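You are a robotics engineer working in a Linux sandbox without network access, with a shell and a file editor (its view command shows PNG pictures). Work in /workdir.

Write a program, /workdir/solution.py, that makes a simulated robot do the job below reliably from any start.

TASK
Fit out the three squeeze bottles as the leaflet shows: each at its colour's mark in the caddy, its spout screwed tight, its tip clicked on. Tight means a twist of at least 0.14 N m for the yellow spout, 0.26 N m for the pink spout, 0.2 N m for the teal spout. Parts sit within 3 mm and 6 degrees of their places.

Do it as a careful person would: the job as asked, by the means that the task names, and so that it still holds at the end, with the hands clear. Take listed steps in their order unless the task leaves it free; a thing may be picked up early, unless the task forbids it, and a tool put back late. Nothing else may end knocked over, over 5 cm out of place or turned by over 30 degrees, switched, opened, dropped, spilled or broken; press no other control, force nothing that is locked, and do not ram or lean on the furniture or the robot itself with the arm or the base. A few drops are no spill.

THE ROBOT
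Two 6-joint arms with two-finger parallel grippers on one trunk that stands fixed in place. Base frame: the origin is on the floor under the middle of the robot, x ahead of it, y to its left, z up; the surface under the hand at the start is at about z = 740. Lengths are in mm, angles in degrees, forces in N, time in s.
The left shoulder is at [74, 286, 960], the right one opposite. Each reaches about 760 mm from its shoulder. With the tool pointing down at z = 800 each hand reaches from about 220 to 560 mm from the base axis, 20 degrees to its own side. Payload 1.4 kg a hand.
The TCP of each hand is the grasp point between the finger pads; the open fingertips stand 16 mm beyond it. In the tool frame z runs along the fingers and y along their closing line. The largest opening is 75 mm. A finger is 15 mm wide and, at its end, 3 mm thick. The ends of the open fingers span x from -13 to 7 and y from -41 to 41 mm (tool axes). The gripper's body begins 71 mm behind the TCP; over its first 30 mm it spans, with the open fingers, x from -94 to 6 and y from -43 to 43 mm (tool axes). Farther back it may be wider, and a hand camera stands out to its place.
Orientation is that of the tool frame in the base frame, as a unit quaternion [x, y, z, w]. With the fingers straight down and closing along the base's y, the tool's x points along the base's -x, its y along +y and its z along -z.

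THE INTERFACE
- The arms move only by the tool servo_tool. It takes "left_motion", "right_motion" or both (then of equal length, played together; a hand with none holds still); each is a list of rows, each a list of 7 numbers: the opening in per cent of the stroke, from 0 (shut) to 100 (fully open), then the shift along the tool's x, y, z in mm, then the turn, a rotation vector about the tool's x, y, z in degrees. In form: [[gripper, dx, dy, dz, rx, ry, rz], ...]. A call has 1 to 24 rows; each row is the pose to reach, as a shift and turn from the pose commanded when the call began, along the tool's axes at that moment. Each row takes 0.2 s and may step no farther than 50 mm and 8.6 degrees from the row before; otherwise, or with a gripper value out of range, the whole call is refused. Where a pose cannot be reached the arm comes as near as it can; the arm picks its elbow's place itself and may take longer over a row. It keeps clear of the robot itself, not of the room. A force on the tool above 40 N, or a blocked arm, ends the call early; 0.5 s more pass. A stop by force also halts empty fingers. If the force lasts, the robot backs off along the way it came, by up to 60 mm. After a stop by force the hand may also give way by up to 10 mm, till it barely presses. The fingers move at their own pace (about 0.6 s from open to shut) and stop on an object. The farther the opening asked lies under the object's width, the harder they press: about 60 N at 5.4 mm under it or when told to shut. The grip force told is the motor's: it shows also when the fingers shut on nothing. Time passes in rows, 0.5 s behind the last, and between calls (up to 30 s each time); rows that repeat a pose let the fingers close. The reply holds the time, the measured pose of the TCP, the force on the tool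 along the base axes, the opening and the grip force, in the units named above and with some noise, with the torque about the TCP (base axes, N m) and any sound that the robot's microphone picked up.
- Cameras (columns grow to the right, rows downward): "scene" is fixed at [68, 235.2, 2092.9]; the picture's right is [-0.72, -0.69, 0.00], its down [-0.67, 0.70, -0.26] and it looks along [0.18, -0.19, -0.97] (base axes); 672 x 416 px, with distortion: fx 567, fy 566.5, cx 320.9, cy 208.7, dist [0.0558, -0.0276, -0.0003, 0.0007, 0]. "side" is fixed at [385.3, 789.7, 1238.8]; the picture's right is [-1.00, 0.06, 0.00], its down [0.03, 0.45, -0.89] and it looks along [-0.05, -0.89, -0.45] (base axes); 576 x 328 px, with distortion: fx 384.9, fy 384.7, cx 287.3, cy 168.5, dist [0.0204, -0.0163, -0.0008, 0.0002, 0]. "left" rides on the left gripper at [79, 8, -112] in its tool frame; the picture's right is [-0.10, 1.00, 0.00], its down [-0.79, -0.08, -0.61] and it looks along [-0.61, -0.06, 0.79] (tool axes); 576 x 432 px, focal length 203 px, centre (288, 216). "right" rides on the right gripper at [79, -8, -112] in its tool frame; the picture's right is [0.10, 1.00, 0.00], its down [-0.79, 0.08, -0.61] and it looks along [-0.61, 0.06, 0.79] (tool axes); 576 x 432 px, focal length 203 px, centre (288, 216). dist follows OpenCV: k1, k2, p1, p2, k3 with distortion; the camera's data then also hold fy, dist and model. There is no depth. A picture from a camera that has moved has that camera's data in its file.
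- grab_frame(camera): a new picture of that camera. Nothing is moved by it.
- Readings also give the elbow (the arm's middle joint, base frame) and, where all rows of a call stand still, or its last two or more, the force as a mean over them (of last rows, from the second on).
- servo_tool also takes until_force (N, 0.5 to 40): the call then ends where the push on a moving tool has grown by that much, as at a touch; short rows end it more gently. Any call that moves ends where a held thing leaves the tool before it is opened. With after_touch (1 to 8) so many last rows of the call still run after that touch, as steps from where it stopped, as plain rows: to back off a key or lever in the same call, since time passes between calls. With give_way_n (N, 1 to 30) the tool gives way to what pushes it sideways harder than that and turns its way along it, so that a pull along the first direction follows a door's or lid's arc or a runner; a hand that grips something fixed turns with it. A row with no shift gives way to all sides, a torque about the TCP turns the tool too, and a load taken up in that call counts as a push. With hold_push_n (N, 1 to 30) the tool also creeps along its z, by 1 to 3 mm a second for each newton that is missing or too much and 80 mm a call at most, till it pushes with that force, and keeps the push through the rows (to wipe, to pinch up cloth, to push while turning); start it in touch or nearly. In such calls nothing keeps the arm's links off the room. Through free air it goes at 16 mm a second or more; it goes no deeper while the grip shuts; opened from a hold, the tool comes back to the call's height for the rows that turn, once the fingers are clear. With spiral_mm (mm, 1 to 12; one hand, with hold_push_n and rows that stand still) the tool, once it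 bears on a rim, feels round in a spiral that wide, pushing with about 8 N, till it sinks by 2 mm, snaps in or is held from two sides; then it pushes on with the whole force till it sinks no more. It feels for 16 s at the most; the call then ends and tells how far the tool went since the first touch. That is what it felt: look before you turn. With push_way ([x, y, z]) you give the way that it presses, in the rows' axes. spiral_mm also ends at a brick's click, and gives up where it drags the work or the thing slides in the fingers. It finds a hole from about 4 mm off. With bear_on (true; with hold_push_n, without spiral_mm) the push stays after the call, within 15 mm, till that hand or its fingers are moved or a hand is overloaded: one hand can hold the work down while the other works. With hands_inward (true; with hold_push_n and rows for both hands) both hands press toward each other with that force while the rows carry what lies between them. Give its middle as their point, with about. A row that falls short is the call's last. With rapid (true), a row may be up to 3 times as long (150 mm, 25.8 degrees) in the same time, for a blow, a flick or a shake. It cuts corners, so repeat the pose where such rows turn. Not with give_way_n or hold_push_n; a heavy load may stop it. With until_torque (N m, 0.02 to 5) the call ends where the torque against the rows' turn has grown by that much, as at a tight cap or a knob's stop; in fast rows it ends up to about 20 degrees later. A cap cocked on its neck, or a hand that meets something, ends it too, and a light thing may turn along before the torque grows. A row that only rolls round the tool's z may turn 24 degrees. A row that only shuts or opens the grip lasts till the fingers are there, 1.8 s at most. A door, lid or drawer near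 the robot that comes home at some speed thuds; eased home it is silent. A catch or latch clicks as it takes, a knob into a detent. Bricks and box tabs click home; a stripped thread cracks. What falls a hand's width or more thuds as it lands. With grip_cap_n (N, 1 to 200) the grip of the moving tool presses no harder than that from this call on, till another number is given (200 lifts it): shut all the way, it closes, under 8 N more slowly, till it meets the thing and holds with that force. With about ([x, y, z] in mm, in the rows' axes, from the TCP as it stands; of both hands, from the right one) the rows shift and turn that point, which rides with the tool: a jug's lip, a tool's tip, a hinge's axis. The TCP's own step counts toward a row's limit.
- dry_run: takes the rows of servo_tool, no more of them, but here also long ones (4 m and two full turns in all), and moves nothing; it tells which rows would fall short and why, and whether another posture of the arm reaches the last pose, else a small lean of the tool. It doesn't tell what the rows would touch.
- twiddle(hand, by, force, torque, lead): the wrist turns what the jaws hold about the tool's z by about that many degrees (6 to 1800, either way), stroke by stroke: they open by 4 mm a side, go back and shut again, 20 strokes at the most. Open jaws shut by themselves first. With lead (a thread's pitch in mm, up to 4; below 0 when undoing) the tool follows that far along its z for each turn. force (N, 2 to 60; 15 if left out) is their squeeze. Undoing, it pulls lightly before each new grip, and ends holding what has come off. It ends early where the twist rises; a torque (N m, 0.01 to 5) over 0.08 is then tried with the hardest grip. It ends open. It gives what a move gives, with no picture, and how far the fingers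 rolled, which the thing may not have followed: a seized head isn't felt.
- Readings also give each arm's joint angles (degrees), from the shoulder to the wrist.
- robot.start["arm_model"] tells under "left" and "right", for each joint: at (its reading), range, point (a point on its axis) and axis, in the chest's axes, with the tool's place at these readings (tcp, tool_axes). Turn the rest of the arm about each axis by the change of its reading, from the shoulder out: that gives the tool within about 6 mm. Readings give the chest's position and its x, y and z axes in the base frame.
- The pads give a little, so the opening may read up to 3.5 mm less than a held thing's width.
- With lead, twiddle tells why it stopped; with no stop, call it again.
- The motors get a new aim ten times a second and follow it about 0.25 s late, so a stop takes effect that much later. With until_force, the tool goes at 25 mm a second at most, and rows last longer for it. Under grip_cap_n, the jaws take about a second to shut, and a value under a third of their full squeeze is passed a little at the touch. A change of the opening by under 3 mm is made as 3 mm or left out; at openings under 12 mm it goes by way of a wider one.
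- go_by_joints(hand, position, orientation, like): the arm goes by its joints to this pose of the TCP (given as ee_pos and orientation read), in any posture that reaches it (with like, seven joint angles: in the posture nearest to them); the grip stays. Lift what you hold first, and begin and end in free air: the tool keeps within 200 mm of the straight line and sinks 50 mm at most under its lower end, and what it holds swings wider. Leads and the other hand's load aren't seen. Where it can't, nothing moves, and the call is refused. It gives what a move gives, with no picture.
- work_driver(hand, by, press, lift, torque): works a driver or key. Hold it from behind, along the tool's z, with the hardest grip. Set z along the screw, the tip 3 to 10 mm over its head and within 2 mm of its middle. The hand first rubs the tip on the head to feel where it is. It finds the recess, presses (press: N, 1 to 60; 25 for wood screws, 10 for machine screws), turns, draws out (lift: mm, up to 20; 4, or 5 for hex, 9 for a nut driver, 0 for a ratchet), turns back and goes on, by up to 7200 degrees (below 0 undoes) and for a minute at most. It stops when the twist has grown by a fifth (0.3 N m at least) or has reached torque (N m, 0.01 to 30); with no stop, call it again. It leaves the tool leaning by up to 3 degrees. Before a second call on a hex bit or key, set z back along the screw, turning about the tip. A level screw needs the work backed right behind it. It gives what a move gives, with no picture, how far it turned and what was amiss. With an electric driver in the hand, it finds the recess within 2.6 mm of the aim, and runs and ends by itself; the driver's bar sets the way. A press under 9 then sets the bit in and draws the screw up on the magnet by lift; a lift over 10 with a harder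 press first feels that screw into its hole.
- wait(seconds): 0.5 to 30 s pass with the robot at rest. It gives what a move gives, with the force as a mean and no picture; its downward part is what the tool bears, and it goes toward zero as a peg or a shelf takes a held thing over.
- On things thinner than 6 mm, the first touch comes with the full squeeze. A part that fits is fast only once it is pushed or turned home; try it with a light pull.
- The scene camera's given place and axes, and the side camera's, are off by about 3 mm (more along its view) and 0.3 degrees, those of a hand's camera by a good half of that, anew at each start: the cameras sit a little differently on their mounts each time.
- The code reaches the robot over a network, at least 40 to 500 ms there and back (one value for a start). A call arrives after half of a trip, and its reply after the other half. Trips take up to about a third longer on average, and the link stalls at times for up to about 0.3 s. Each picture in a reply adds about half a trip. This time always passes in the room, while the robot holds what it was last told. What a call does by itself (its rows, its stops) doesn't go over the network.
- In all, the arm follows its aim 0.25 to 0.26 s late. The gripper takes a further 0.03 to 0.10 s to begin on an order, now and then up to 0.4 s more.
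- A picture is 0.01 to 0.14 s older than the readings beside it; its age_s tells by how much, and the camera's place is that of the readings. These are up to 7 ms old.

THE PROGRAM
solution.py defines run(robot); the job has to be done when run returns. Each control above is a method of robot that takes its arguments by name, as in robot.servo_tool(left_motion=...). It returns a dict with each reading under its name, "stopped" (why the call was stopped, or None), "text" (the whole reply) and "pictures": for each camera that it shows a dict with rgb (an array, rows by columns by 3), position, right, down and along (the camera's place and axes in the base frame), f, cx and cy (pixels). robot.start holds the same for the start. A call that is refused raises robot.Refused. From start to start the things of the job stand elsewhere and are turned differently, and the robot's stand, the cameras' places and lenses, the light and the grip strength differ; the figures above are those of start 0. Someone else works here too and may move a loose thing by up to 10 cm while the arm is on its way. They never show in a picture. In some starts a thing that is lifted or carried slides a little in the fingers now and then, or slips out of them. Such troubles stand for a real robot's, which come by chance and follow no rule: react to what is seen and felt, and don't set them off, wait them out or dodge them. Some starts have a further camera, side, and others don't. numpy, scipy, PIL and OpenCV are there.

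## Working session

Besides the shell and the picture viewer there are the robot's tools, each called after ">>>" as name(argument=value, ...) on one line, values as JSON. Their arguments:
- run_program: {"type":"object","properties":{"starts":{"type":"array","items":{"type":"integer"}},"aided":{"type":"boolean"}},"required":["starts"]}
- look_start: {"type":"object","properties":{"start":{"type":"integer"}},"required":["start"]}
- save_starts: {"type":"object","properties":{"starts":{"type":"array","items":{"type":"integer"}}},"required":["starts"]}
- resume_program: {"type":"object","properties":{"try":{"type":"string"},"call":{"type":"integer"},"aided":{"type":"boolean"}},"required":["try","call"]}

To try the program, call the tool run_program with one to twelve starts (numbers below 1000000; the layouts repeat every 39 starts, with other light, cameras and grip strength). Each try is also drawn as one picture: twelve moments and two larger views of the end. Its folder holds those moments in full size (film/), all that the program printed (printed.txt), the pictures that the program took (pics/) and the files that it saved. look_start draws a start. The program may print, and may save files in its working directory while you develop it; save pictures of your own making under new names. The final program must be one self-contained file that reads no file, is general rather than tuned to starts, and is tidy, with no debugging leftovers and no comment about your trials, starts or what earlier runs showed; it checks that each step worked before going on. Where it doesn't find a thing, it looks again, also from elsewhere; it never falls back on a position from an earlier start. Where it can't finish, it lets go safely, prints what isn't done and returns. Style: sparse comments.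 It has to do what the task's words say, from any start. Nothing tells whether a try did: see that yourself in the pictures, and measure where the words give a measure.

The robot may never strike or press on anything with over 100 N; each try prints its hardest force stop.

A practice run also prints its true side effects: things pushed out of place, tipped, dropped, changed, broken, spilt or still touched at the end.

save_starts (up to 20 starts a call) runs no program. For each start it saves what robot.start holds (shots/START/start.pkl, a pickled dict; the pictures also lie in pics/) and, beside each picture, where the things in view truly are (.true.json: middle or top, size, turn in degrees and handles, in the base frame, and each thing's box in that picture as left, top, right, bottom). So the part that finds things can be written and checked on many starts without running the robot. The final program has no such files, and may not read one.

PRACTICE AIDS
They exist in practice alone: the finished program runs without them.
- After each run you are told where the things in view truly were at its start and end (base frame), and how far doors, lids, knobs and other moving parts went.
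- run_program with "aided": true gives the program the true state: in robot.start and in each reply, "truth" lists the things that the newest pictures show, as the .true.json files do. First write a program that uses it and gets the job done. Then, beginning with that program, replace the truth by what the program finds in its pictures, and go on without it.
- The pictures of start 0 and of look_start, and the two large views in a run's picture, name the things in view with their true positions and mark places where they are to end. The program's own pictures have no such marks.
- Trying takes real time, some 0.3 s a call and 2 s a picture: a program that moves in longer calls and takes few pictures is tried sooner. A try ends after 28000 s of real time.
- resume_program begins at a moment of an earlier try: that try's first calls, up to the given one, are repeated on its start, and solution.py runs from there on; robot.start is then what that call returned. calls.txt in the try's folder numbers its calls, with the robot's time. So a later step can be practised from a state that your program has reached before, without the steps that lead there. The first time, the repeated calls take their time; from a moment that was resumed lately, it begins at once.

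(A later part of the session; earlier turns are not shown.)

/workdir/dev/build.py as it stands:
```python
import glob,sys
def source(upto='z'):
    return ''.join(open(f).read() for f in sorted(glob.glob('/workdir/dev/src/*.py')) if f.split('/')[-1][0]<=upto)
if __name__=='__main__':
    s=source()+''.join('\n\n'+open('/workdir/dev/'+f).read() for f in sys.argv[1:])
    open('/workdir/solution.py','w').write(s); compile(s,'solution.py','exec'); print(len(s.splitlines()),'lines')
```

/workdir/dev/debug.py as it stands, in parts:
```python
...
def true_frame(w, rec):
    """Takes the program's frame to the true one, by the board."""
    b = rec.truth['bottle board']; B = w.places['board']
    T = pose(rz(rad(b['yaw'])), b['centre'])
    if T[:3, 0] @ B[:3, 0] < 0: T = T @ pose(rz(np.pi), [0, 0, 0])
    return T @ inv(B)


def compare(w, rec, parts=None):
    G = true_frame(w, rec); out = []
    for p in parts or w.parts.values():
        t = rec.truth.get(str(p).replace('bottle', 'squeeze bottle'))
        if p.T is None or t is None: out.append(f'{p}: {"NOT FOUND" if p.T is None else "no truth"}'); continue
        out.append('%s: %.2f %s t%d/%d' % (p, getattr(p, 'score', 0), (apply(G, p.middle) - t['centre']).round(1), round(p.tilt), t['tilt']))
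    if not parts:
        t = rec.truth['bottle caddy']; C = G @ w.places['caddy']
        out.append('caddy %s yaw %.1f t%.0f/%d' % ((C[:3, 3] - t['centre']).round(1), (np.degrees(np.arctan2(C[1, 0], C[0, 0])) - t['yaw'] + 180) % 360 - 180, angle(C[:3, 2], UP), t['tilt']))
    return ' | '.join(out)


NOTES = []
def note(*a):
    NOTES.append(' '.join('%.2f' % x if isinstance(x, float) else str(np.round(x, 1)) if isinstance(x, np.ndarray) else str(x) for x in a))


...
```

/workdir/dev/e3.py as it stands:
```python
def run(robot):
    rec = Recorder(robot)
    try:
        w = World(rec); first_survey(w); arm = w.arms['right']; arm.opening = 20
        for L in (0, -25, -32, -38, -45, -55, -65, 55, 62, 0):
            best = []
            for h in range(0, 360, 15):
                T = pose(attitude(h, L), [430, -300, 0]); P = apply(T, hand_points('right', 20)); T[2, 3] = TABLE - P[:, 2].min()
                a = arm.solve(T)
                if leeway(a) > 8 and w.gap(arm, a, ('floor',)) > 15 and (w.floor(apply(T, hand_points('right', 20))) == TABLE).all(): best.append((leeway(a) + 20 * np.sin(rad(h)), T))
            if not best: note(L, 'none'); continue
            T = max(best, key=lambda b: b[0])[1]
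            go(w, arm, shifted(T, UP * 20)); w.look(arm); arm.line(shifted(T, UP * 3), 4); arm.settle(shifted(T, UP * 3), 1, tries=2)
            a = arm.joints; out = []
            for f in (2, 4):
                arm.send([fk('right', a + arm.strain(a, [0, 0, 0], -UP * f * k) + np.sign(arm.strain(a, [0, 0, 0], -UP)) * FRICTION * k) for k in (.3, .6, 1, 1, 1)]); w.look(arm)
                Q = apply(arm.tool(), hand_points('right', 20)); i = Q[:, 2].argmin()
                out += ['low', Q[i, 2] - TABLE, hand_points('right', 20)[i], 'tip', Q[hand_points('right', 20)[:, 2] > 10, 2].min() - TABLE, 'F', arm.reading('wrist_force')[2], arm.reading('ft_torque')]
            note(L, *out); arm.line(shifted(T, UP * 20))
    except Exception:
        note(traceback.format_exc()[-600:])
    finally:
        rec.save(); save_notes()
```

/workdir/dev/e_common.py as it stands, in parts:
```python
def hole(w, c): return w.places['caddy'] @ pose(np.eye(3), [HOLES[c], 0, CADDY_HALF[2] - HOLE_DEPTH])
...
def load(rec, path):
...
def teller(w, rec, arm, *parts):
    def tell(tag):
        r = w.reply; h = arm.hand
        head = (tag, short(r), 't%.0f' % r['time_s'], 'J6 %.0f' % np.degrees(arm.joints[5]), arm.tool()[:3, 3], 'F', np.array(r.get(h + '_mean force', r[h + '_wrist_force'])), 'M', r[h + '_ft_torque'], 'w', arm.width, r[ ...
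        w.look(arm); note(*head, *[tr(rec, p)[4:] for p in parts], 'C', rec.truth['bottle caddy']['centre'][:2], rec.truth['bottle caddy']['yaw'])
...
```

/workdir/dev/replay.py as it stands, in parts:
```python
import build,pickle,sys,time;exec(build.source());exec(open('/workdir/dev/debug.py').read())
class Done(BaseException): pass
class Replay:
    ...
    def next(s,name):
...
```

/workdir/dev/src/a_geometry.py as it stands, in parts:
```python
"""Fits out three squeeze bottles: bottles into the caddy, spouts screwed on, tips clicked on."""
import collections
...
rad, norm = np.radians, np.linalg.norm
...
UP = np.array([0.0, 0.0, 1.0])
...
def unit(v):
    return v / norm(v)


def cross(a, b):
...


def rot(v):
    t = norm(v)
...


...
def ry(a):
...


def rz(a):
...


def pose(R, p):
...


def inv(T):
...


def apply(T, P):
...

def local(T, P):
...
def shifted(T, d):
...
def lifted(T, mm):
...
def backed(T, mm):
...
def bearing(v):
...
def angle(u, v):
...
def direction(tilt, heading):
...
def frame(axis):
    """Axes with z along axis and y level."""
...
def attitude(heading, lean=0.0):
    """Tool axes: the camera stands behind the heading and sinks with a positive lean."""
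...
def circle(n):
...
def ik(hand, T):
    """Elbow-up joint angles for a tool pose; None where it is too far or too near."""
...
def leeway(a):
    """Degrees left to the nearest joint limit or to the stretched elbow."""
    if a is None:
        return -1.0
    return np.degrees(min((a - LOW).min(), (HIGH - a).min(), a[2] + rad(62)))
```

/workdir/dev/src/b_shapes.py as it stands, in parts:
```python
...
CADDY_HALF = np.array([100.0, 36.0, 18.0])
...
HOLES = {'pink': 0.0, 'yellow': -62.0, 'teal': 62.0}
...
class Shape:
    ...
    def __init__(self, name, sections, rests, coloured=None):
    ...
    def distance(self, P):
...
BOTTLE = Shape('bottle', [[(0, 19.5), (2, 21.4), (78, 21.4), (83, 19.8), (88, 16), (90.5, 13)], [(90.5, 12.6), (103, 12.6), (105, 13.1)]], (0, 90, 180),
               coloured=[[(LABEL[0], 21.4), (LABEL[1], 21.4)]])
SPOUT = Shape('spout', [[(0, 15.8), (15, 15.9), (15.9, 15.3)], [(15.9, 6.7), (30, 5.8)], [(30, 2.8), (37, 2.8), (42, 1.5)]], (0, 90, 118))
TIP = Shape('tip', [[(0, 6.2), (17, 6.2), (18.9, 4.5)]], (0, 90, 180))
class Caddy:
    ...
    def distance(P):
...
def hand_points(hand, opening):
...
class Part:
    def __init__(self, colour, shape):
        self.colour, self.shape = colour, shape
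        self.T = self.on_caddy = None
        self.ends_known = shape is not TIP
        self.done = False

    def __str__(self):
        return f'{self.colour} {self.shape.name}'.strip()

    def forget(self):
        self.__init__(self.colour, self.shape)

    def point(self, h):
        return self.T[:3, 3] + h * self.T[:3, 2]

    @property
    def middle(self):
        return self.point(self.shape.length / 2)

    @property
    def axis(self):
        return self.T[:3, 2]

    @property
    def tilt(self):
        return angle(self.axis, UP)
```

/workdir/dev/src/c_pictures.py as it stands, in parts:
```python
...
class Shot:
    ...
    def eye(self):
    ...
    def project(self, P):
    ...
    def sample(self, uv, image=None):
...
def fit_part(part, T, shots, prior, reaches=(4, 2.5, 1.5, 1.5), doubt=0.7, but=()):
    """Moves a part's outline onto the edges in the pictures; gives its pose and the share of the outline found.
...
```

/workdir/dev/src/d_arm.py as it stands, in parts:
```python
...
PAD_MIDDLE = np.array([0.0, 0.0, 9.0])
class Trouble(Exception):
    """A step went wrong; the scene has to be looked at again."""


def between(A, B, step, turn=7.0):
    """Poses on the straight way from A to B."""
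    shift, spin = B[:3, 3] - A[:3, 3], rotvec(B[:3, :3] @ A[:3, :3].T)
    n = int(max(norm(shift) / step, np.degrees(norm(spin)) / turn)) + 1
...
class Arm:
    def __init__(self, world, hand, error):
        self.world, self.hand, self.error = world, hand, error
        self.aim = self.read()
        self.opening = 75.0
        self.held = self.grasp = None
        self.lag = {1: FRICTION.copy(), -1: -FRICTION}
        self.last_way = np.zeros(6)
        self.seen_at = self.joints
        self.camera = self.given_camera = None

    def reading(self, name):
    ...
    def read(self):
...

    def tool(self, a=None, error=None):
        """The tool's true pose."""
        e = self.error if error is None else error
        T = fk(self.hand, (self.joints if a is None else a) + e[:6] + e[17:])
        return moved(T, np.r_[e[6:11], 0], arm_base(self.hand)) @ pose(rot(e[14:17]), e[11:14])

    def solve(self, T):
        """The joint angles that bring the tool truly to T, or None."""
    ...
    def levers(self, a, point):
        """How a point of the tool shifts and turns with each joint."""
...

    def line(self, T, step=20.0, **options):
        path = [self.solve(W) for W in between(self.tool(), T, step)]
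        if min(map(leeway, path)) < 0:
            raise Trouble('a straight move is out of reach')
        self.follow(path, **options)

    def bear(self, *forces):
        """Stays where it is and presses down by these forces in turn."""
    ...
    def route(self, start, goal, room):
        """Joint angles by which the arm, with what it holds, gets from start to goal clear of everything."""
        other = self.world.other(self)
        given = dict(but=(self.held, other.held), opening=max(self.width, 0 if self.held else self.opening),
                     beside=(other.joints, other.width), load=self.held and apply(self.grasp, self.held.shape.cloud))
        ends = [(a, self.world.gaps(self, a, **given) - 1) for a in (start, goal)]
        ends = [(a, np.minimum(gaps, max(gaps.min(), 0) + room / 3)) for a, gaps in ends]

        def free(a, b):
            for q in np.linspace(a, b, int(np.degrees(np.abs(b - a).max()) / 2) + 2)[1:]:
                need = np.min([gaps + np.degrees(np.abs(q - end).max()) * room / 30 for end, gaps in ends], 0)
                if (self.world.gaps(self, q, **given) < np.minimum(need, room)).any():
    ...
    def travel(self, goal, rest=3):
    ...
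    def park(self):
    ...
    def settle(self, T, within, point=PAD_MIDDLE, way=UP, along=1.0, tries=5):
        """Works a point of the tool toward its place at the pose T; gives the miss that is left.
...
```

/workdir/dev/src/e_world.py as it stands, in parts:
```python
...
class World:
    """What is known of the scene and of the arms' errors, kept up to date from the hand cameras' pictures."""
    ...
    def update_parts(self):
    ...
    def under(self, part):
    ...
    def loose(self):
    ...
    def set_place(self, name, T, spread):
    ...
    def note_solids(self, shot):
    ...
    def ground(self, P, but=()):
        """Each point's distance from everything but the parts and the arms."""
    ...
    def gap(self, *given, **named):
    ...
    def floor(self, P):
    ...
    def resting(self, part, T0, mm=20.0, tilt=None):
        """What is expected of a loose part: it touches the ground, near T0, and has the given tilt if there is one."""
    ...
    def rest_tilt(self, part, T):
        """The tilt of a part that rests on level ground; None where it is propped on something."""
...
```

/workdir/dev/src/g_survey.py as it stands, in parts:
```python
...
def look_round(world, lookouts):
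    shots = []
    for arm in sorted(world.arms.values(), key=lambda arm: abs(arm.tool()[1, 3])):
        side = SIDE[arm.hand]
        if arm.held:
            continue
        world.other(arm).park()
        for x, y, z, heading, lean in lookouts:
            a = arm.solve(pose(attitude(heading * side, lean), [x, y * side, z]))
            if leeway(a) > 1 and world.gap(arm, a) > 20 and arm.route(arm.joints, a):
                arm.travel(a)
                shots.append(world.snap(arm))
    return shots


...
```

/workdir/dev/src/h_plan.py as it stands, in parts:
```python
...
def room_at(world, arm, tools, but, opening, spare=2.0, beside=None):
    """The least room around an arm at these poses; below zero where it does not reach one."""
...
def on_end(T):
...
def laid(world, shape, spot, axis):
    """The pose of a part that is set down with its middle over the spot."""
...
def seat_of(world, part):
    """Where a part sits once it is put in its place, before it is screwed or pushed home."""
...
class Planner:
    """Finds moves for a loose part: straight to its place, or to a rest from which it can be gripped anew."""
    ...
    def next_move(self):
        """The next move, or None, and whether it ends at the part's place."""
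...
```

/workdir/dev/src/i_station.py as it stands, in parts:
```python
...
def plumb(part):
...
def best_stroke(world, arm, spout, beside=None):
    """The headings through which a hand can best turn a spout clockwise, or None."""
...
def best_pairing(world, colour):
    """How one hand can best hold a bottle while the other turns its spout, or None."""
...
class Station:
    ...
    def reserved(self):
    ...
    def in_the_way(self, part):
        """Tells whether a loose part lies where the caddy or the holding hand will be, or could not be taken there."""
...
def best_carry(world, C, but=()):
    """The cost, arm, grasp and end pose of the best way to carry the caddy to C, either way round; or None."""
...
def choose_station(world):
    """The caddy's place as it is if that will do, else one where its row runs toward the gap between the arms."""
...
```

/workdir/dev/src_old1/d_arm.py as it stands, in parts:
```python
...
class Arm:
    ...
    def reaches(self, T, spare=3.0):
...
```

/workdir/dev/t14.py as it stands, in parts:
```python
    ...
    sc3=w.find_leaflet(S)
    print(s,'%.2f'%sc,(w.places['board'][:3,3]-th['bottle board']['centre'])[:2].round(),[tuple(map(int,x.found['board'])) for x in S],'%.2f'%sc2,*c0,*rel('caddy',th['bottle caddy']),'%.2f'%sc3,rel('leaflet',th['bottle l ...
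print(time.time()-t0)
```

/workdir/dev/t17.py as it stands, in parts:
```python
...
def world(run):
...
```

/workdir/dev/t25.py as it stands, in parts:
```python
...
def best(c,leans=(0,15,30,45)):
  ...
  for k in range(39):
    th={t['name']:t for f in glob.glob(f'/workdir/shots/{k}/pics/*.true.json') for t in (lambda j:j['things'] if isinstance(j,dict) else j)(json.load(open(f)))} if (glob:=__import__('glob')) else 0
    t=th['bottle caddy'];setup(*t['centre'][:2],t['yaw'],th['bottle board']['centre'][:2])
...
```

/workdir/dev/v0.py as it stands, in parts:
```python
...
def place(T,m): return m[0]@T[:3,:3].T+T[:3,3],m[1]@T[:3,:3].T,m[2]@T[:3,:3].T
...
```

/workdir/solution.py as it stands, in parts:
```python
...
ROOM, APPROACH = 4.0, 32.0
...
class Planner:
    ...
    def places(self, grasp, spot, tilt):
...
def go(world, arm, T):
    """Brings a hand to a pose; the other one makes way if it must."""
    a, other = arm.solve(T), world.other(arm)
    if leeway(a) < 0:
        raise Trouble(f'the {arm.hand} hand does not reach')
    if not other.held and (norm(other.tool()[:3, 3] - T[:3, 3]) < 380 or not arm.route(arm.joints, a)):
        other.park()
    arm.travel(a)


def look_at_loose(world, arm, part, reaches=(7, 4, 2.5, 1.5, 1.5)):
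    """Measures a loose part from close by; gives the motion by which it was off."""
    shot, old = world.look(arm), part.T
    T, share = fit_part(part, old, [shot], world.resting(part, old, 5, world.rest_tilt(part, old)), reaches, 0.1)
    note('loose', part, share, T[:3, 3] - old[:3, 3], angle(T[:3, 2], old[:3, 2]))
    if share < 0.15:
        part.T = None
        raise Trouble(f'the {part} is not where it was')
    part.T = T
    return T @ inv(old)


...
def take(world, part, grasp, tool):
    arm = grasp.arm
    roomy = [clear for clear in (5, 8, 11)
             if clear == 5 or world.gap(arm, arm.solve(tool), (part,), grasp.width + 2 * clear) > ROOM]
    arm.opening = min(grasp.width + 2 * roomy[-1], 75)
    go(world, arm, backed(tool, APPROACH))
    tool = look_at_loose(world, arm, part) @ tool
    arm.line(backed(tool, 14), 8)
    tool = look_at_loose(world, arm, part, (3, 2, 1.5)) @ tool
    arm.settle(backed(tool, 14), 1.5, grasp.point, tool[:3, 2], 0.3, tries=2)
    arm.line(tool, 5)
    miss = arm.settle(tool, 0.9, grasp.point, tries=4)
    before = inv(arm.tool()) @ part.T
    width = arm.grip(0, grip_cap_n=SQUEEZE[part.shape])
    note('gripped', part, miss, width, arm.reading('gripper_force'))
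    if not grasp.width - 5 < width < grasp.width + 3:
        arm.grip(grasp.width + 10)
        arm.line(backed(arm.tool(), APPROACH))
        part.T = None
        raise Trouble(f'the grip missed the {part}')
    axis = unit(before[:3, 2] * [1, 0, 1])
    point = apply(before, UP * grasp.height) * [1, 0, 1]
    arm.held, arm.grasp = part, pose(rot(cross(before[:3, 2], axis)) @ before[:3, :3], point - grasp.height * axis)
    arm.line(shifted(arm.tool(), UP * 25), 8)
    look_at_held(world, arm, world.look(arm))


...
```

```bash
cd /workdir/dev/src; cat > j_handle.py <<'E'


# ---------------------------------------------------------------- taking and setting down

def go(world, arm, T):
    """Brings a hand to a pose; the other one makes way if it must."""
    a, other = arm.solve(T), world.other(arm)
    if leeway(a) < 0:
        raise Trouble(f'the {arm.hand} hand does not reach')
    if not other.engaged and (norm(other.tool()[:3, 3] - T[:3, 3]) < 330 or not arm.route(arm.joints, a, 18)):
        other.park()
    arm.travel(a)


def view(world, part, point, headings, leans):
    """A picture of a point on a part from close by, looking along the first heading that is free; or None."""
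    options = []
    for (rank, heading), lean, arm in itertools.product(enumerate(headings), leans, world.arms.values()):
        T = pose(attitude(heading, lean), point) @ pose(np.eye(3), [14, 0, -36])
        a = arm.solve(T)
        if not arm.engaged and leeway(a) > 4:
            options.append((rank / 2 + leans.index(lean) / 2 + norm(a - arm.joints) / 3, arm, T))
    for _, arm, T in sorted(options, key=lambda o: o[0]):
        sight = np.linspace(point, apply(T, arm.camera[:3, 3]), 30)[3:]
        if world.gap(arm, arm.solve(T), opening=60) > 9 and world.distance(sight, (part,)).min() > 5:
            arm.opening = 60.0
            go(world, arm, T)
            return world.look(arm)
    return None


def measure_loose(world, shot, part, reaches=(7, 4, 2.5, 1.5, 1.5)):
    old = part.T
    if showing(shot, part, old)[0] < 0.25:
        return
    T, share = fit_part(part, old, [shot], world.resting(part, old, 5, world.rest_tilt(part, old)), reaches, 0.1)
    note('loose', part, share, showing(shot, part, T), T[:3, 3] - old[:3, 3], angle(T[:3, 2], old[:3, 2]))
    if share < 0.2 or showing(shot, part, T)[1] < 0.5:
        part.forget()
        raise Trouble(f'the {part} is not where it was')
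    part.T = T


def measure_held(world, shot, mm=1.5, degrees=2.0):
    """Measures how the part sits in the fingers."""
    arm = shot.arm
    part, tool, expected = arm.held, shot.T @ inv(arm.camera), arm.grasp
    grip = UP * HANDLING[part.shape].grips[0][0]
    sight = unit((apply(expected, grip) - arm.camera[:3, 3]) * [1, 0, 1])

    def prior(T):
        G = inv(tool) @ T
        shift = apply(G, grip) - apply(expected, grip)
        return np.r_[shift / [mm, 0.4, mm], shift @ sight / 0.2, (G[:3, 2] - expected[:3, 2]) / rad([degrees, 0.7, degrees])]

    T, share = fit_part(part, tool @ expected, [shot], prior, (6, 4, 2.5, 1.5, 1.5), 0.05)
    G = inv(tool) @ T
    note('held', part, share, showing(shot, part, T), apply(G, grip) - apply(expected, grip), np.degrees(G[:3, 2] - expected[:3, 2]))
    arm.grasp, part.T = G, arm.tool() @ G


def darkness(shot, part, end):
    """How much darker the middle of a tip's end is than the ring around it, from 0 to 1."""
    face = apply(part.T, np.vstack([circle(8) * 1.5, circle(16) * 5]) + UP * end)
    values = shot.sample(shot.project(face)).max(1)
    return 1 - values[:8].mean() / np.percentile(values[8:], 70)


def find_open_end(world, tip):
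    """Looks at a tip's ends; the open one has a dark hole."""
    evidence = 0.0
    for end, sign in sorted([(0, -1), (TIP.length, 1)], key=lambda e: e[1] * (tip.axis[0] - 3 * tip.axis[2])):
        if sign * tip.axis[2] < -0.5 or abs(evidence) > 0.12:
            continue
        headings = range(0, 360, 30) if on_end(tip.T) else bearing(-sign * tip.axis) + np.array([0, 20, -20, 35, -35])
        shot = view(world, tip, tip.point(end), headings, (-10, 0, -20) if sign * tip.axis[2] > 0.5 else (22, 10, 34))
        if shot:
            measure_loose(world, shot, tip)
            evidence -= sign * (darkness(shot, tip, end) - 0.25)
            note('end', tip, end, darkness(shot, tip, end), tip.tilt, snapshot(shot, tip.point(end)))
    if evidence < 0:
        tip.T = tip.T @ pose(ry(np.pi), UP * TIP.length)
    tip.ends_known = True


def close_in(world, arm, sight, point, approach):
    """Brings the open fingers onto a thing; sight takes a picture and gives the tool's pose for the grip."""
    go(world, arm, backed(sight(None), approach))
    tool = sight(world.look(arm))
    if norm(cross(tool[:3, 3] - arm.tool()[:3, 3], tool[:3, 2])) > 4:
        arm.line(backed(tool, approach), 8)
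        tool = sight(world.look(arm))
    arm.line(backed(tool, 14), 8)
    tool = sight(world.look(arm))
    arm.settle(backed(tool, 14), 1.5, point, tool[:3, 2], 0.3, tries=2)
    arm.line(tool, 5)
    return arm.settle(tool, 0.9, point, tries=4)


def take(world, part, grasp, tool):
    arm, how, on_part = grasp.arm, HANDLING[part.shape], inv(part.T) @ tool
    clear = max(c for c in (5, 8, 11) if c == 5 or world.gap(arm, arm.solve(tool), (part,), grasp.width + 2 * c) > ROOM)
    arm.opening = min(grasp.width + 2 * clear, 75)

    def sight(shot):
        if shot:
            measure_loose(world, shot, part)
            if room_at(world, arm, [part.T @ on_part], (part,), arm.opening, 0.5) < 0.5:
                raise Shifted(f'the {part} lies otherwise than it seemed')
        return part.T @ on_part

    miss = close_in(world, arm, sight, grasp.point, how.approach)
    before = inv(arm.tool()) @ part.T
    width = arm.grip(0, grip_cap_n=how.squeeze)
    note('gripped', part, miss, width, arm.reading('gripper_force'))
    if not grasp.width - 5 < width < grasp.width + 3:
        arm.release(grasp.width + 2 * clear, how.approach)
        part.forget()
        raise Trouble(f'the grip missed the {part}')
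    axis = unit(before[:3, 2] * [1, 0, 1])
    point = apply(before, UP * grasp.height) * [1, 0, 1]
    arm.held, arm.grasp = part, pose(rot(cross(before[:3, 2], axis)) @ before[:3, :3], point - grasp.height * axis)
    arm.line(lifted(arm.tool(), 25), 8, partly=True)
    measure_held(world, world.look(arm))


def tool_for(arm, goal, near):
    """The tool's pose, close to a planned one, that brings the held part's foot and axis to the goal."""
    T = near @ arm.grasp
    return pose(rot(cross(T[:3, 2], goal[:3, 2])) @ T[:3, :3], goal[:3, 3]) @ inv(arm.grasp)


def grounded(world, arm, tool):
    """A tool's pose, raised or lowered till the held thing or the hand just meets the ground."""
    P = apply(tool, np.vstack([apply(arm.grasp, arm.held.shape.cloud), hand_points(arm.hand, arm.width + 8)]))
    return lifted(tool, -(P[:, 2] - world.floor(P)).min())


def set_down(world, grasp, tool):
    arm, part = grasp.arm, grasp.arm.held
    planned = tool @ inv(grasp.on_part)
    go(world, arm, lifted(tool, 22))
    measure_held(world, world.look(arm))
    corrected = grounded(world, arm, tool_for(arm, planned, tool))
    tool = corrected if room_at(world, arm, [corrected], (part, 'floor'), arm.width + 8, 1.0) > 2 else grounded(world, arm, tool)
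    arm.line(tool, 5)
    miss = arm.settle(tool, 1.0, grasp.point, tries=3)
    note('down', part, miss, apply(part.T, part.shape.cloud)[:, 2].min(), part.tilt)
    releases = HANDLING[part.shape].releases
    rest = min(releases, key=lambda rest: np.abs(np.subtract(releases[rest], part.tilt)).min())
    arm.held, part.T = None, laid(world, part.shape, part.middle[:2], direction(rest, bearing(part.axis)))
    arm.release(grasp.width + 9, HANDLING[part.shape].approach)
    measure_loose(world, world.look(arm), part, (12, 8, 4, 2.5, 1.5))


def move_caddy(world, arm, G, end):
    arm.opening = CADDY_OPENING
    miss = close_in(world, arm, lambda shot: world.places['caddy'] @ G, CADDY_PAD, 35)
    width = arm.grip(0, grip_cap_n=50)
    note('caddy gripped', miss, width)
    if not 9 < width < 30:
        arm.release(CADDY_OPENING, 35)
        raise Trouble('the grip missed the caddy')
    arm.held, arm.grasp, world.places['caddy'] = Part('', Caddy), inv(G), None
    try:
        arm.line(lifted(arm.tool(), CADDY_LIFT), 6, partly=True)
        go(world, arm, lifted(end @ G, CADDY_LIFT))
        world.look(arm)
        arm.line(lifted(end @ G, 8), 6)
        arm.settle(lifted(end @ G, 8), 2.0, CADDY_PAD, tries=2)
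    finally:
        lower_caddy(world, arm)
    shot = world.look(arm, reach=12)
    note('caddy moved', shot.found, world.places['caddy'][:3, 3] - end[:3, 3], bearing(world.places['caddy'][:3, 0]) - bearing(end[:3, 0]))
    if shot.found['caddy'][0] < 0.4 * shot.found['caddy'][1]:
        raise Trouble('the caddy is not where it was set down')


def lower_caddy(world, arm):
    try:
        if arm.width > 5:
            arm.line(lifted(grounded(world, arm, arm.tool()), -2), 4, partly=True)
            arm.bear(2, 3, 0)
            note('caddy down', arm.held.T[:3, 3], arm.reading('wrist_force'))
    finally:
        T, arm.held = arm.held.T, None
        foot = world.floor(T[None, :3, 3])[0]
        world.set_place('caddy', pose(rz(rad(bearing(T[:3, 0]))), [*T[:2, 3], foot + CADDY_HALF[2]]), np.array([6, 6, 0, 0, 0, rad(5)]))
        arm.release(CADDY_OPENING, 40)
E
cat > k_fit.py <<'E'


# ---------------------------------------------------------------- fitting

def fix(world, part, T):
    part.on_caddy = inv(world.places['caddy']) @ T
    part.T = T


def measure_fitted(world, shot, colour):
    """Measures where a bottle stands in its hole; what is on it goes along."""
    stack = [part for part in (world.parts[colour, shape] for shape in HANDLING) if part.on_caddy is not None]
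    for part in stack[:2]:
        old = part.T
        if showing(shot, part, old)[0] < 0.25:
            continue
        T, share = fit_part(part, old, [shot], lambda T: np.r_[(T[:3, 3] - old[:3, 3]) / [2, 2, 0.1], T[:2, 2] / 0.004],
                            (5, 3, 2, 1.5), 0.1)
        note('fitted', part, share, showing(shot, part, T), T[:3, 3] - old[:3, 3])
        if share > 0.2:
            for each in stack[stack.index(part):]:
                fix(world, each, shifted(each.T, (T[:3, 3] - old[:3, 3]) * [1, 1, 0]))
            world.note_solids(shot)


def put_on(world, grasp, tool):
    """Puts the held part in its place, from just over the rim, and tries again where it comes to rest on that."""
    arm, part = grasp.arm, grasp.arm.held
    how = HANDLING[part.shape]
    go(world, arm, lifted(tool, how.entry + 16))
    for attempt, aside in enumerate([(0, 0), (0, 0), (1.2, 0), (-1.2, 0), (0, 1.2), (0, -1.2)]):
        for hover in (9, 4) if attempt == 0 else (4,):
            shot = world.look(arm)
            measure_held(world, shot)
            measure_fitted(world, shot, part.colour)
            foot, sight = arm.grasp[:3, 3], unit(part.T[:3, 3] - shot.eye)
            seat = shifted(seat_of(world, part), rz(rad(bearing(sight))) @ [*aside, 0])
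            swing = arm.levers(arm.joints, foot)[:3, 1]
            rim = lifted(tool_for(arm, seat, tool), how.entry)
            miss = arm.settle(shifted(rim, swing * hover / swing[2]), 0.5, foot, unit(swing), 0.25)
        above = part.T[2, 3] - seat[2, 3]
        a = arm.joints
        dip = [a - np.eye(6)[1] * mm / swing[2] for mm in np.linspace(0, above - how.entry + 2.5, 4)[1:]]
        end = lifted(arm.tool(dip[-1]), 1.5 - how.entry)
        arm.follow(dip + arm.straight(arm.tool(dip[-1]), end, 4), learn=False)
        left0 = part.T[2, 3] - seat[2, 3]
        if part.T[2, 3] - seat[2, 3] > 1.5:
            arm.bear(2, 3, 0)
        left = part.T[2, 3] - seat[2, 3]
        note('put', part, attempt, miss, above, left0, left, (part.T[:3, 3] - seat[:3, 3])[:2], arm.reading('wrist_force'), truth(part))
        if left < 0.45 * how.entry:
            return
        if abs(left - how.entry) < 3 and attempt == 0 and sight[2] < -0.5:
            arm.grasp = inv(arm.tool()) @ shifted(part.T, sight * (how.entry - left) / sight[2])
        arm.line(lifted(arm.tool(), how.entry + 7 - left), 4)
    raise Trouble(f'the {part} does not go on')


def leave(world, grasp):
    """Lets go of a part that is in its place."""
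    arm, part = grasp.arm, grasp.arm.held
    arm.held = None
    fix(world, part, seat_of(world, part))
    arm.release(grasp.width + 9, HANDLING[part.shape].approach)
    shot = world.look(arm)
    measure_fitted(world, shot, part.colour)
    note('left', part, showing(shot, part, part.T), truth(part))


def turned(arm, T, part, degrees):
    """Joint angles for turning the tool from T clockwise about a part's axis."""
    S = pose(np.eye(3), part.T[:3, 3] - T[:3, 1] * local(T, part.T[:3, 3])[1])
    path = [arm.solve(S @ pose(rz(-rad(d)), [0, 0, 0]) @ inv(S) @ T) for d in np.linspace(0, degrees, int(abs(degrees) / 7) + 2)]
    return list(itertools.takewhile(lambda a: leeway(a) > 0, path))


def reach_for(world, grasp, part, heading, opening, approach):
    """Brings the open fingers around a part that is in the caddy."""
    def sight(shot):
        if shot:
            measure_fitted(world, shot, part.colour)
        return grasp.tool(plumb(part), heading)

    grasp.arm.opening = opening
    return close_in(world, grasp.arm, sight, grasp.point, approach)


def grip_fitted(grasp, part, force):
    width = grasp.arm.grip(0, grip_cap_n=force)
    grasp.arm.steadies = part
    if not grasp.width - 5 < width < grasp.width + 3:
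        raise Trouble(f'the grip missed the {part}')


def turn_back(stroke, spout, heading):
    """Opens the fingers and turns them from a heading back to the stroke's start."""
    arm = stroke.grasp.arm
    arm.grip(TURNING_OPENING)
    tools = [stroke.grasp.tool(plumb(spout), h) for h in np.linspace(heading, stroke.start, int((stroke.start - heading) / 8) + 2)]
    arm.follow([a for a in map(arm.solve, tools[1:]) if leeway(a) > 0])
    return arm.settle(tools[-1], 1.5, stroke.grasp.point, tries=2)


def spin_on(world, spout):
    """Turns a spout down its thread; pressed into its hole, the bottle stays put till the spout seats."""
    stroke = min(filter(None, (best_stroke(world, arm, spout) for arm in world.arms.values())), key=lambda s: s.cost, default=None)
    if not stroke:
        raise Trouble(f'no hand can turn the {spout}')
    arm, bottle = stroke.grasp.arm, world.under(spout)
    note('stroke', arm.hand, stroke.grasp.lean, stroke.start, stroke.span)
    reach_for(world, stroke.grasp, spout, stroke.start, TURNING_OPENING, HANDLING[SPOUT].approach)
    while True:
        grip_fitted(stroke.grasp, spout, 45)
        path = turned(arm, arm.tool(), spout, stroke.span)
        arm.follow(path[:1] * 2 + path, rest=2, learn=False, press=np.minimum(np.arange(1, len(path) + 3) * 4, 10))
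        arm.bear(5, 0)
        spout.turn += stroke.span
        fix(world, spout, lifted(bottle.T, max(HANDLING[SPOUT].seat - spout.turn / 120, SPOUT_HOME)))
        note('spun', spout.turn, arm.width, apply(arm.tool(), stroke.grasp.point) - spout.point(stroke.grasp.height))
        if spout.turn >= THREAD:
            break
        turn_back(stroke, spout, stroke.start - stroke.span)
    arm.release(TURNING_OPENING, HANDLING[SPOUT].approach)
    measure_fitted(world, world.look(arm), spout.colour)
    note('spun on', truth(spout), truth(bottle))


THREAD = 500
E
cat > l_run.py <<'E'


# ---------------------------------------------------------------- the job

def make_room(world):
    """Chooses where the caddy is worked at, clears what is in the way there and brings the caddy."""
    if world.station is None:
        world.station = choose_station(world)
    station = world.station
    world.reserved = station.reserved()
    for _ in range(12):
        blockers = [part for part in world.loose() if station.in_the_way(part)]
        part, move = next(((part, move) for part in blockers if (move := Planner(world, part).aside())), (None, None))
        note('blockers', *blockers)
        if not move:
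            break
        describe(world, part, move, False)
        take(world, part, move.grasp, move.pick)
        set_down(world, move.grasp, move.place)
    C = world.places['caddy']
    if norm(C[:3, 3] - station.C[:3, 3]) > 12 or abs(C[:3, 0] @ station.C[:3, 0]) < np.cos(rad(6)):
        carry = best_carry(world, station.C)
        if not carry:
            world.station = None
            raise Trouble('the caddy cannot be carried')
        move_caddy(world, *carry[1:])


def advance(world, waiting):
    """Makes one move with one of these parts."""
    for part in sorted(waiting, key=lambda part: part.moves // 3):
        if not part.ends_known:
            find_open_end(world, part)
        move, last = Planner(world, part).next_move()
        if move:
            part.moves += 1
            describe(world, part, move, last)
            take(world, part, move.grasp, move.pick)
            if last:
                put_on(world, move.grasp, move.place)
                leave(world, move.grasp)
            else:
                set_down(world, move.grasp, move.place)
            return
    raise Trouble(f'no way to take the {waiting[0]}')
E
python - <<'E'
p='/workdir/dev/src/d_arm.py';s=open(p).read()
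s=s.replace('''    """A step went wrong; the scene has to be looked at again."""
''','''    """A step went wrong; the scene has to be looked at again."""


class Shifted(Trouble):
    """A part lies a little otherwise than planned for."""
''')
s=s.replace("self.held = self.grasp = None","self.held = self.grasp = self.steadies = None")
s=s.replace('''    def tool(self, a=None''','''    @property
    def engaged(self):
        return self.held or self.steadies

    def tool(self, a=None''')
s=s.replace('''    def line(self, T, step=20.0, **options):
        path = [self.solve(W) for W in between(self.tool(), T, step)]
        if min(map(leeway, path)) < 0:
            raise Trouble('a straight move is out of reach')
        self.follow(path, **options)
''','''    def straight(self, A, B, step):
        """Joint angles on the straight way from A to B, as far as the arm reaches."""
        return list(itertools.takewhile(lambda a: leeway(a) > -1, map(self.solve, between(A, B, step))))

    def line(self, T, step, partly=False):
        path = self.straight(self.tool(), T, step)
        if not partly and leeway(self.solve(T)) <= -1:
            raise Trouble('a straight move is out of reach')
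        if path:
            self.follow(path)
''')
s+='''
    def release(self, opening, retreat):
        self.grip(min(opening, 75.0))
        self.steadies = None
        self.line(backed(self.tool(), retreat), 7, partly=True)
'''
s=s.replace("given = dict(but=(self.held, other.held)","given = dict(but=(self.held, other.held)")
open(p,'w').write(s)
p='/workdir/dev/src/a_geometry.py';s=open(p).read()
s=s.replace("        return -1.0\n    return np.degrees(min(","        return -90.0\n    return np.degrees(min(")
open(p,'w').write(s)
p='/workdir/dev/src/b_shapes.py';s=open(p).read()
s=s.replace("""        self.colour, self.shape = colour, shape
        self.T = self.on_caddy = None
        self.ends_known = shape is not TIP
        self.done = False
""","""        self.colour, self.shape = colour, shape
        self.moves = 0
        self.forget()

    def forget(self):
        self.T = self.on_caddy = None
        self.ends_known = self.shape is not TIP
        self.turn, self.done = 0.0, False
""").replace("""    def forget(self):
        self.__init__(self.colour, self.shape)

""","")
open(p,'w').write(s)
p='/workdir/dev/src/g_survey.py';s=open(p).read()
s=s.replace("arm.route(arm.joints, a)","arm.route(arm.joints, a, 18)").replace("if arm.held:","if arm.engaged:")
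open(p,'w').write(s)
E
cd ..; cat >> debug.py <<'E'


REC = [None]
def truth(p):
    t = REC[0] and REC[0].truth.get(str(p).replace('bottle', 'squeeze bottle'))
    return 'true %s y%d t%d' % (t['centre'], t['yaw'], t['tilt']) if t else ''
def desc(T): return '%s l%d' % (T[:3, 3].round().astype(int), angle(-T[:3, 2], UP) * np.sign(-T[2, 0]))
def describe(w, part, m, last):
    note('MOVE', part, 'last' if last else 'via', m.grasp.arm.hand, round(m.grasp.lean), m.grasp.point, desc(m.pick), '>', desc(m.place), 'cost', m.cost, 'call', len(REC[0].log) if REC[0] else '', truth(part))
def snapshot(shot, point):
    if not hasattr(shot, 'rgb'): return ''
    u, v = shot.project(point).round().astype(int); name = 'snap%d.png' % len(NOTES)
    cv2.imwrite(name, cv2.getRectSubPix(shot.rgb, (40, 40), (float(u), float(v)))[..., ::-1]); return name
E
cat > fake.py <<'E'
"""Offline check of planning: perfect arms, no pictures."""
import build,pickle,sys,time,json,glob,types;exec(build.source());exec(open('/workdir/dev/debug.py').read())
def scene(k,seed):
    rng=np.random.default_rng(seed*100+k)
    th={t['name']:t for f in glob.glob(f'/workdir/shots/{k}/pics/*.true.json') for t in json.load(open(f))['things']}
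    R=types.SimpleNamespace(start=pickle.load(open(f'/workdir/shots/{k}/start.pkl','rb')))
    w=World(R);b,c=th['bottle board'],th['bottle caddy'];l=th.get('bottle leaflet')
    w.places['board']=pose(rz(rad(b['yaw'])),[*b['centre'][:2],744.5])
    w.places['leaflet']=pose(rz(rad(l['yaw'])),[*l['centre'][:2],740])@pose(np.eye(3),[0,-63,0]) if l else pose(rz(rad(-90)),[b['centre'][0]+240,b['centre'][1],740])
    w.places['caddy']=pose(rot(np.array([0,rad(c['tilt']),0]))@rz(rad(c['yaw'])),c['centre'])
    for (col,sh),p in w.parts.items():
        t=th[str(p).replace('bottle','squeeze bottle')];best=None
        for i in range(40):
            ax=direction(t['tilt'],rng.uniform(0,360) if not(sh is BOTTLE and 20<t['tilt']<80) else 0);T=pose(frame(ax),t['centre']-ax*sh.length/2)
            if t['tilt'] in(0,90,88,92,118,180): T=laid(w,sh,np.array(t['centre'][:2]),direction(min(sh.rests,key=lambda r:abs(r-t['tilt'])),bearing(ax)))
            g=w.distance(apply(T,sh.cloud),(p,'leaflet')).min()
            if not best or g>best[0]: best=g,T
            if g>-.5: break
        p.T=best[1]
    for a in w.arms.values():
        a.a=a.joints;a.w=75.;a.error[:6]=rad(rng.normal(0,1.2,6));a.error[6:9]=rng.normal(0,4,3)
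    return w,rng
def follow(s,path,rest=3,learn=True,press=0):
    w=s.world;o=w.other(s);w.rows+=len(path)+rest+3
    if not s.held: s.w=s.w if s.steadies else s.opening
    for a in path:
        g=w.gap(s,a,(s.held,s.steadies,'floor',*(['caddy'] if s.opening==CADDY_OPENING else [])),s.w,beside=(o.a,o.w))
        if g<-.5 and not s.steadies and not s.held: note('HIT',s.hand,g,sys._getframe(2).f_code.co_name);break
    s.a=path[-1];w.update_parts()
def grip(s,opening,**k):
    s.opening=opening;s.w=opening;w=s.world;w.rows+=8
    if not opening:
        P=apply(s.tool(),[PAD_MIDDLE]);p=min((p for p in w.parts.values()),key=lambda p:p.shape.distance(local(p.T,P))[0])
        s.w=2*p.shape.radius-1 if p.shape.distance(local(p.T,P))[0]<0 else 16
    return s.w
Arm.follow,Arm.grip=follow,grip
Arm.joints=property(lambda s:getattr(s,'a',None) if hasattr(s,'a') else ik(s.hand,s.read()));Arm.width=property(lambda s:getattr(s,'w',75.))
def look(w,arm,**k):
    w.pics+=1;T=arm.tool()@arm.camera;return types.SimpleNamespace(arm=arm,T=T,eye=T[:3,3],found={'caddy':(1,1)})
World.look=look
measure_loose=measure_held=measure_fitted=lambda *a,**k:None
showing=lambda *a:(1,1)
darkness=lambda shot,part,end:.6 if end==0 else 0
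def job(w):
    make_room(w)
    for sh in HANDLING:
        for i in range(12):
            waiting=[p for p in w.parts.values() if p.shape is sh and p.on_caddy is None]
            if not waiting: break
            advance(w,waiting)
            for p in waiting:
                if sh is SPOUT and p.on_caddy is not None: spin_on(w,p)
        else: raise Trouble('loop')
        if sh is SPOUT:
            for c in HOLES:
                pr=best_pairing(w,c)
                if not pr: raise Trouble('no pairing '+c)
                note('PAIR',c,pr.cost,pr.grasp.arm.hand,pr.heading,pr.stroke.grasp.lean,pr.stroke.span)
                reach_for(w,pr.grasp,w.parts[c,BOTTLE],pr.heading,HOLD_OPENING,HOLD_APPROACH);grip_fitted(pr.grasp,w.parts[c,BOTTLE],25)
                reach_for(w,pr.stroke.grasp,w.parts[c,SPOUT],pr.stroke.start,TURNING_OPENING,48);pr.stroke.grasp.arm.release(46,48);pr.stroke.grasp.arm.park();pr.grasp.arm.release(56,45)
if __name__=='__main__':
    seed=int(sys.argv[1])
    for k in map(int,sys.argv[2:]):
        w,rng=scene(k,seed);w.rows=w.pics=0;NOTES.clear();t0=time.time();res='ok'
        try: job(w)
        except Trouble as e: res='FAIL '+str(e)
        mv=[n.split() for n in NOTES if n.startswith('MOVE')]
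        print(k,res,'cpu %d rows %d pics %d'%(time.time()-t0,w.rows,w.pics),w.station and (w.station.C[:3,3].astype(int),round(bearing(w.station.C[:3,0])),round(w.station.cost,1)),
              ' '.join(m[1][0]+m[2][0]+(m[4][0].upper()+m[5] if m[3]=='last' else '') for m in mv),[n for n in NOTES if n.startswith('HIT')][:3],flush=True)
        open(f'/workdir/dev/out/f{seed}_{k}.txt','w').write('\n'.join(NOTES))
E
mkdir -p out; export OMP_NUM_THREADS=1; timeout 500 python fake.py 0 0 && cat out/f0_0.txt | cut -c1-170 | grep -v "^spun\|^gripped\|^left"
```

```text
0 FAIL no free way for the left arm cpu 114 rows 3214 pics 81 (array([390, -25, 767]), -30, np.float64(3.9)) pb pbL-50 ybL0 tbL20 psL-72 ys ysR0 ts tsR8 pt ptL-56 []
station [390. -25.] -30.00 2.96 3.94 1.54
station [380. -10.] -22.00 3.04 3.88 1.62
station [380.   5.] -30.00 3.22 4.05 1.57
blockers
caddy gripped 0.00 16
caddy down [390. -25. 765.] [-0.2 -0.4 -0.1]
caddy moved {'caddy': (1, 1)} [0. 0. 0.] 0.00
MOVE pink bottle via left -96 [0. 0. 4.] [397 283 765] l-6 > [372 315 765] l-6 cost 4.71 call  
down pink bottle 0.00 740.00 90.00
MOVE pink bottle last left -50 [0. 0. 4.] [369 315 764] l40 > [387 -27 826] l-50 cost 2.83 call  
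put pink bottle 0 0.12 32.04 -0.95 -0.95 [-0.5  1.1] [-0.3 -0.2  0.4] 
MOVE yellow bottle last left 0 [0. 0. 4.] [454 122 819] l0 > [336   6 827] l0 cost 1.18 call  
put yellow bottle 0 0.20 32.20 -0.94 -0.94 [-1.  1.] [-0.3 -0.2  0.4] 
MOVE teal bottle last left 20 [0. 0. 4.] [317 196 819] l19 > [443 -55 827] l19 cost 1.77 call  
put teal bottle 0 0.18 32.15 -0.96 -0.96 [-0.8  0.7] [-0.3 -0.2  0.4] 
MOVE pink spout last left -72 [0.  0.  8.5] [ 282 -209  773] l21 > [393 -17 865] l-72 cost 5.23 call  
put pink spout 0 0.04 12.53 -0.97 -0.97 [-0.6  0.3] [-0.3 -0.2  0.4] 
stroke right 0 89.81 110.00
MOVE yellow spout via right 82 [ 0.   0.  11.5] [ 426 -352  766] l-36 > [ 393 -297  771] l57 cost 6.83 call  
down yellow spout 0.00 749.00 24.00
MOVE yellow spout last right 0 [0.  0.  8.5] [ 400 -285  766] l0 > [336   6 871] l0 cost 1.21 call  
put yellow spout 0 0.24 12.81 -0.97 -0.97 [-0.6 -0.7] [-0.2 -0.4 -0.1] 
stroke right 0 127.92 100.00
MOVE teal spout via right 66 [0.  0.  8.5] [ 423 -193  772] l-26 > [ 406 -210  766] l54 cost 4.56 call  
down teal spout 0.00 749.00 12.00
MOVE teal spout last right 8 [0.  0.  8.5] [ 414 -210  766] l7 > [443 -57 871] l7 cost 1.37 call  
put teal spout 0 0.22 12.77 -0.97 -0.97 [-0.7 -0.4] [-0.2 -0.4 -0.1] 
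stroke right 8 22.45 100.00
PAIR pink 4.26 left 60 0 40.00
PAIR yellow 3.84 left 65 0 40.00
PAIR teal 3.72 left 65 0 60.00
MOVE pink tip via left -96 [-2.5  0.  12.5] [262  32 768] l-13 > [220  49 759] l-6 cost 7.06 call  
down pink tip 0.00 740.00 90.00
MOVE pink tip last left -56 [ 2.5  0.  12.5] [220  52 758] l34 > [380 -31 898] l-56 cost 4.28 call  
```

```bash
cd /workdir/dev; export OMP_NUM_THREADS=1; timeout 550 python -m cProfile -s cumtime fake.py 0 0 2>&1 | cut -c1-130 | sed -n '1,50p' | grep -v "^$"
```

```text
0 FAIL no free way for the left arm cpu 133 rows 3214 pics 81 (array([390, -25, 767]), -30, np.float64(3.9)) pb pbL-50 ybL0 tbL20 
         36583954 function calls (36537935 primitive calls) in 135.982 seconds
   Ordered by: cumulative time
   ncalls  tottime  percall  cumtime  percall filename:lineno(function)
    380/1    0.164    0.000  135.992  135.992 {built-in method builtins.exec}
        1    0.001    0.001  135.992  135.992 fake.py:1(<module>)
        1    0.001    0.001  133.664  133.664 fake.py:44(job)
    42456    4.933    0.000  107.885    0.003 <string>:1080(gaps)
       11    0.005    0.000   98.020    8.911 <string>:2015(advance)
    31998    0.264    0.000   76.905    0.002 <string>:1077(gap)
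       11    0.001    0.000   66.260    6.024 <string>:1499(next_move)
    24444    0.834    0.000   65.712    0.003 <string>:1360(best_tool)
    42465    6.751    0.000   51.469    0.001 <string>:1067(distance)
    12537    0.228    0.000   48.451    0.004 <string>:1352(room_at)
       11    0.034    0.003   44.817    4.074 <string>:1442(finals)
123662/93174    0.187    0.000   42.979    0.000 {built-in method builtins.min}
    24098    0.068    0.000   41.264    0.002 <string>:1357(<genexpr>)
       32    0.002    0.000   34.603    1.081 <string>:1674(go)
       67    0.010    0.000   32.623    0.487 <string>:722(route)
      922    0.495    0.001   32.000    0.035 <string>:730(free)
  1860680   24.395    0.000   24.395    0.000 {method 'reduce' of 'numpy.ufunc' objects}
   253962    5.626    0.000   24.310    0.000 <string>:123(box_distance)
        1    0.000    0.000   23.444   23.444 <string>:1991(make_room)
   935792    7.595    0.000   22.079    0.000 _linalg.py:2623(norm)
       13    0.059    0.005   22.017    1.694 <string>:1543(best_pairing)
    42465    1.097    0.000   21.895    0.001 <string>:1054(ground)
       39    0.014    0.000   21.558    0.553 <string>:757(travel)
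        1    0.030    0.030   19.945   19.945 <string>:1639(choose_station)
    11558    0.071    0.000   19.412    0.002 <string>:1427(pick)
       28    0.083    0.003   19.201    0.686 <string>:1522(best_stroke)
    58432    1.770    0.000   17.800    0.000 <string>:298(arm_balls)
       21    0.002    0.000   17.171    0.818 <string>:1755(close_in)
        4    0.001    0.000   16.904    4.226 <string>:1587(__init__)
        4    0.004    0.001   15.461    3.865 <string>:1475(detour)
       84    0.010    0.000   14.641    0.174 <string>:737(raised)
      232    0.032    0.000   13.982    0.060 <string>:1452(direct)
    63131    1.081    0.000   13.621    0.000 <string>:644(solve)
        6    0.002    0.000   13.233    2.206 <string>:1884(put_on)
    58967    0.894    0.000   13.169    0.000 <string>:638(tool)
       11    0.001    0.000   12.989    1.181 <string>:1769(take)
   117917    5.001    0.000   12.292    0.000 <string>:141(chain)
   104522    6.495    0.000   10.358    0.000 <string>:227(distance)
   286658    0.361    0.000    8.642    0.000 {method 'max' of 'numpy.ndarray' objects}
   286658    0.209    0.000    8.281    0.000 _methods.py:41(_amax)
    40658    2.779    0.000    8.230    0.000 <string>:246(distance)
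   228512    5.393    0.000    8.019    0.000 _index_tricks_impl.py:344(__getitem__)
    59460    0.136    0.000    6.675    0.000 <string>:157(fk)
       56    0.019    0.000    6.117    0.109 __init__.py:1(<module>)
```

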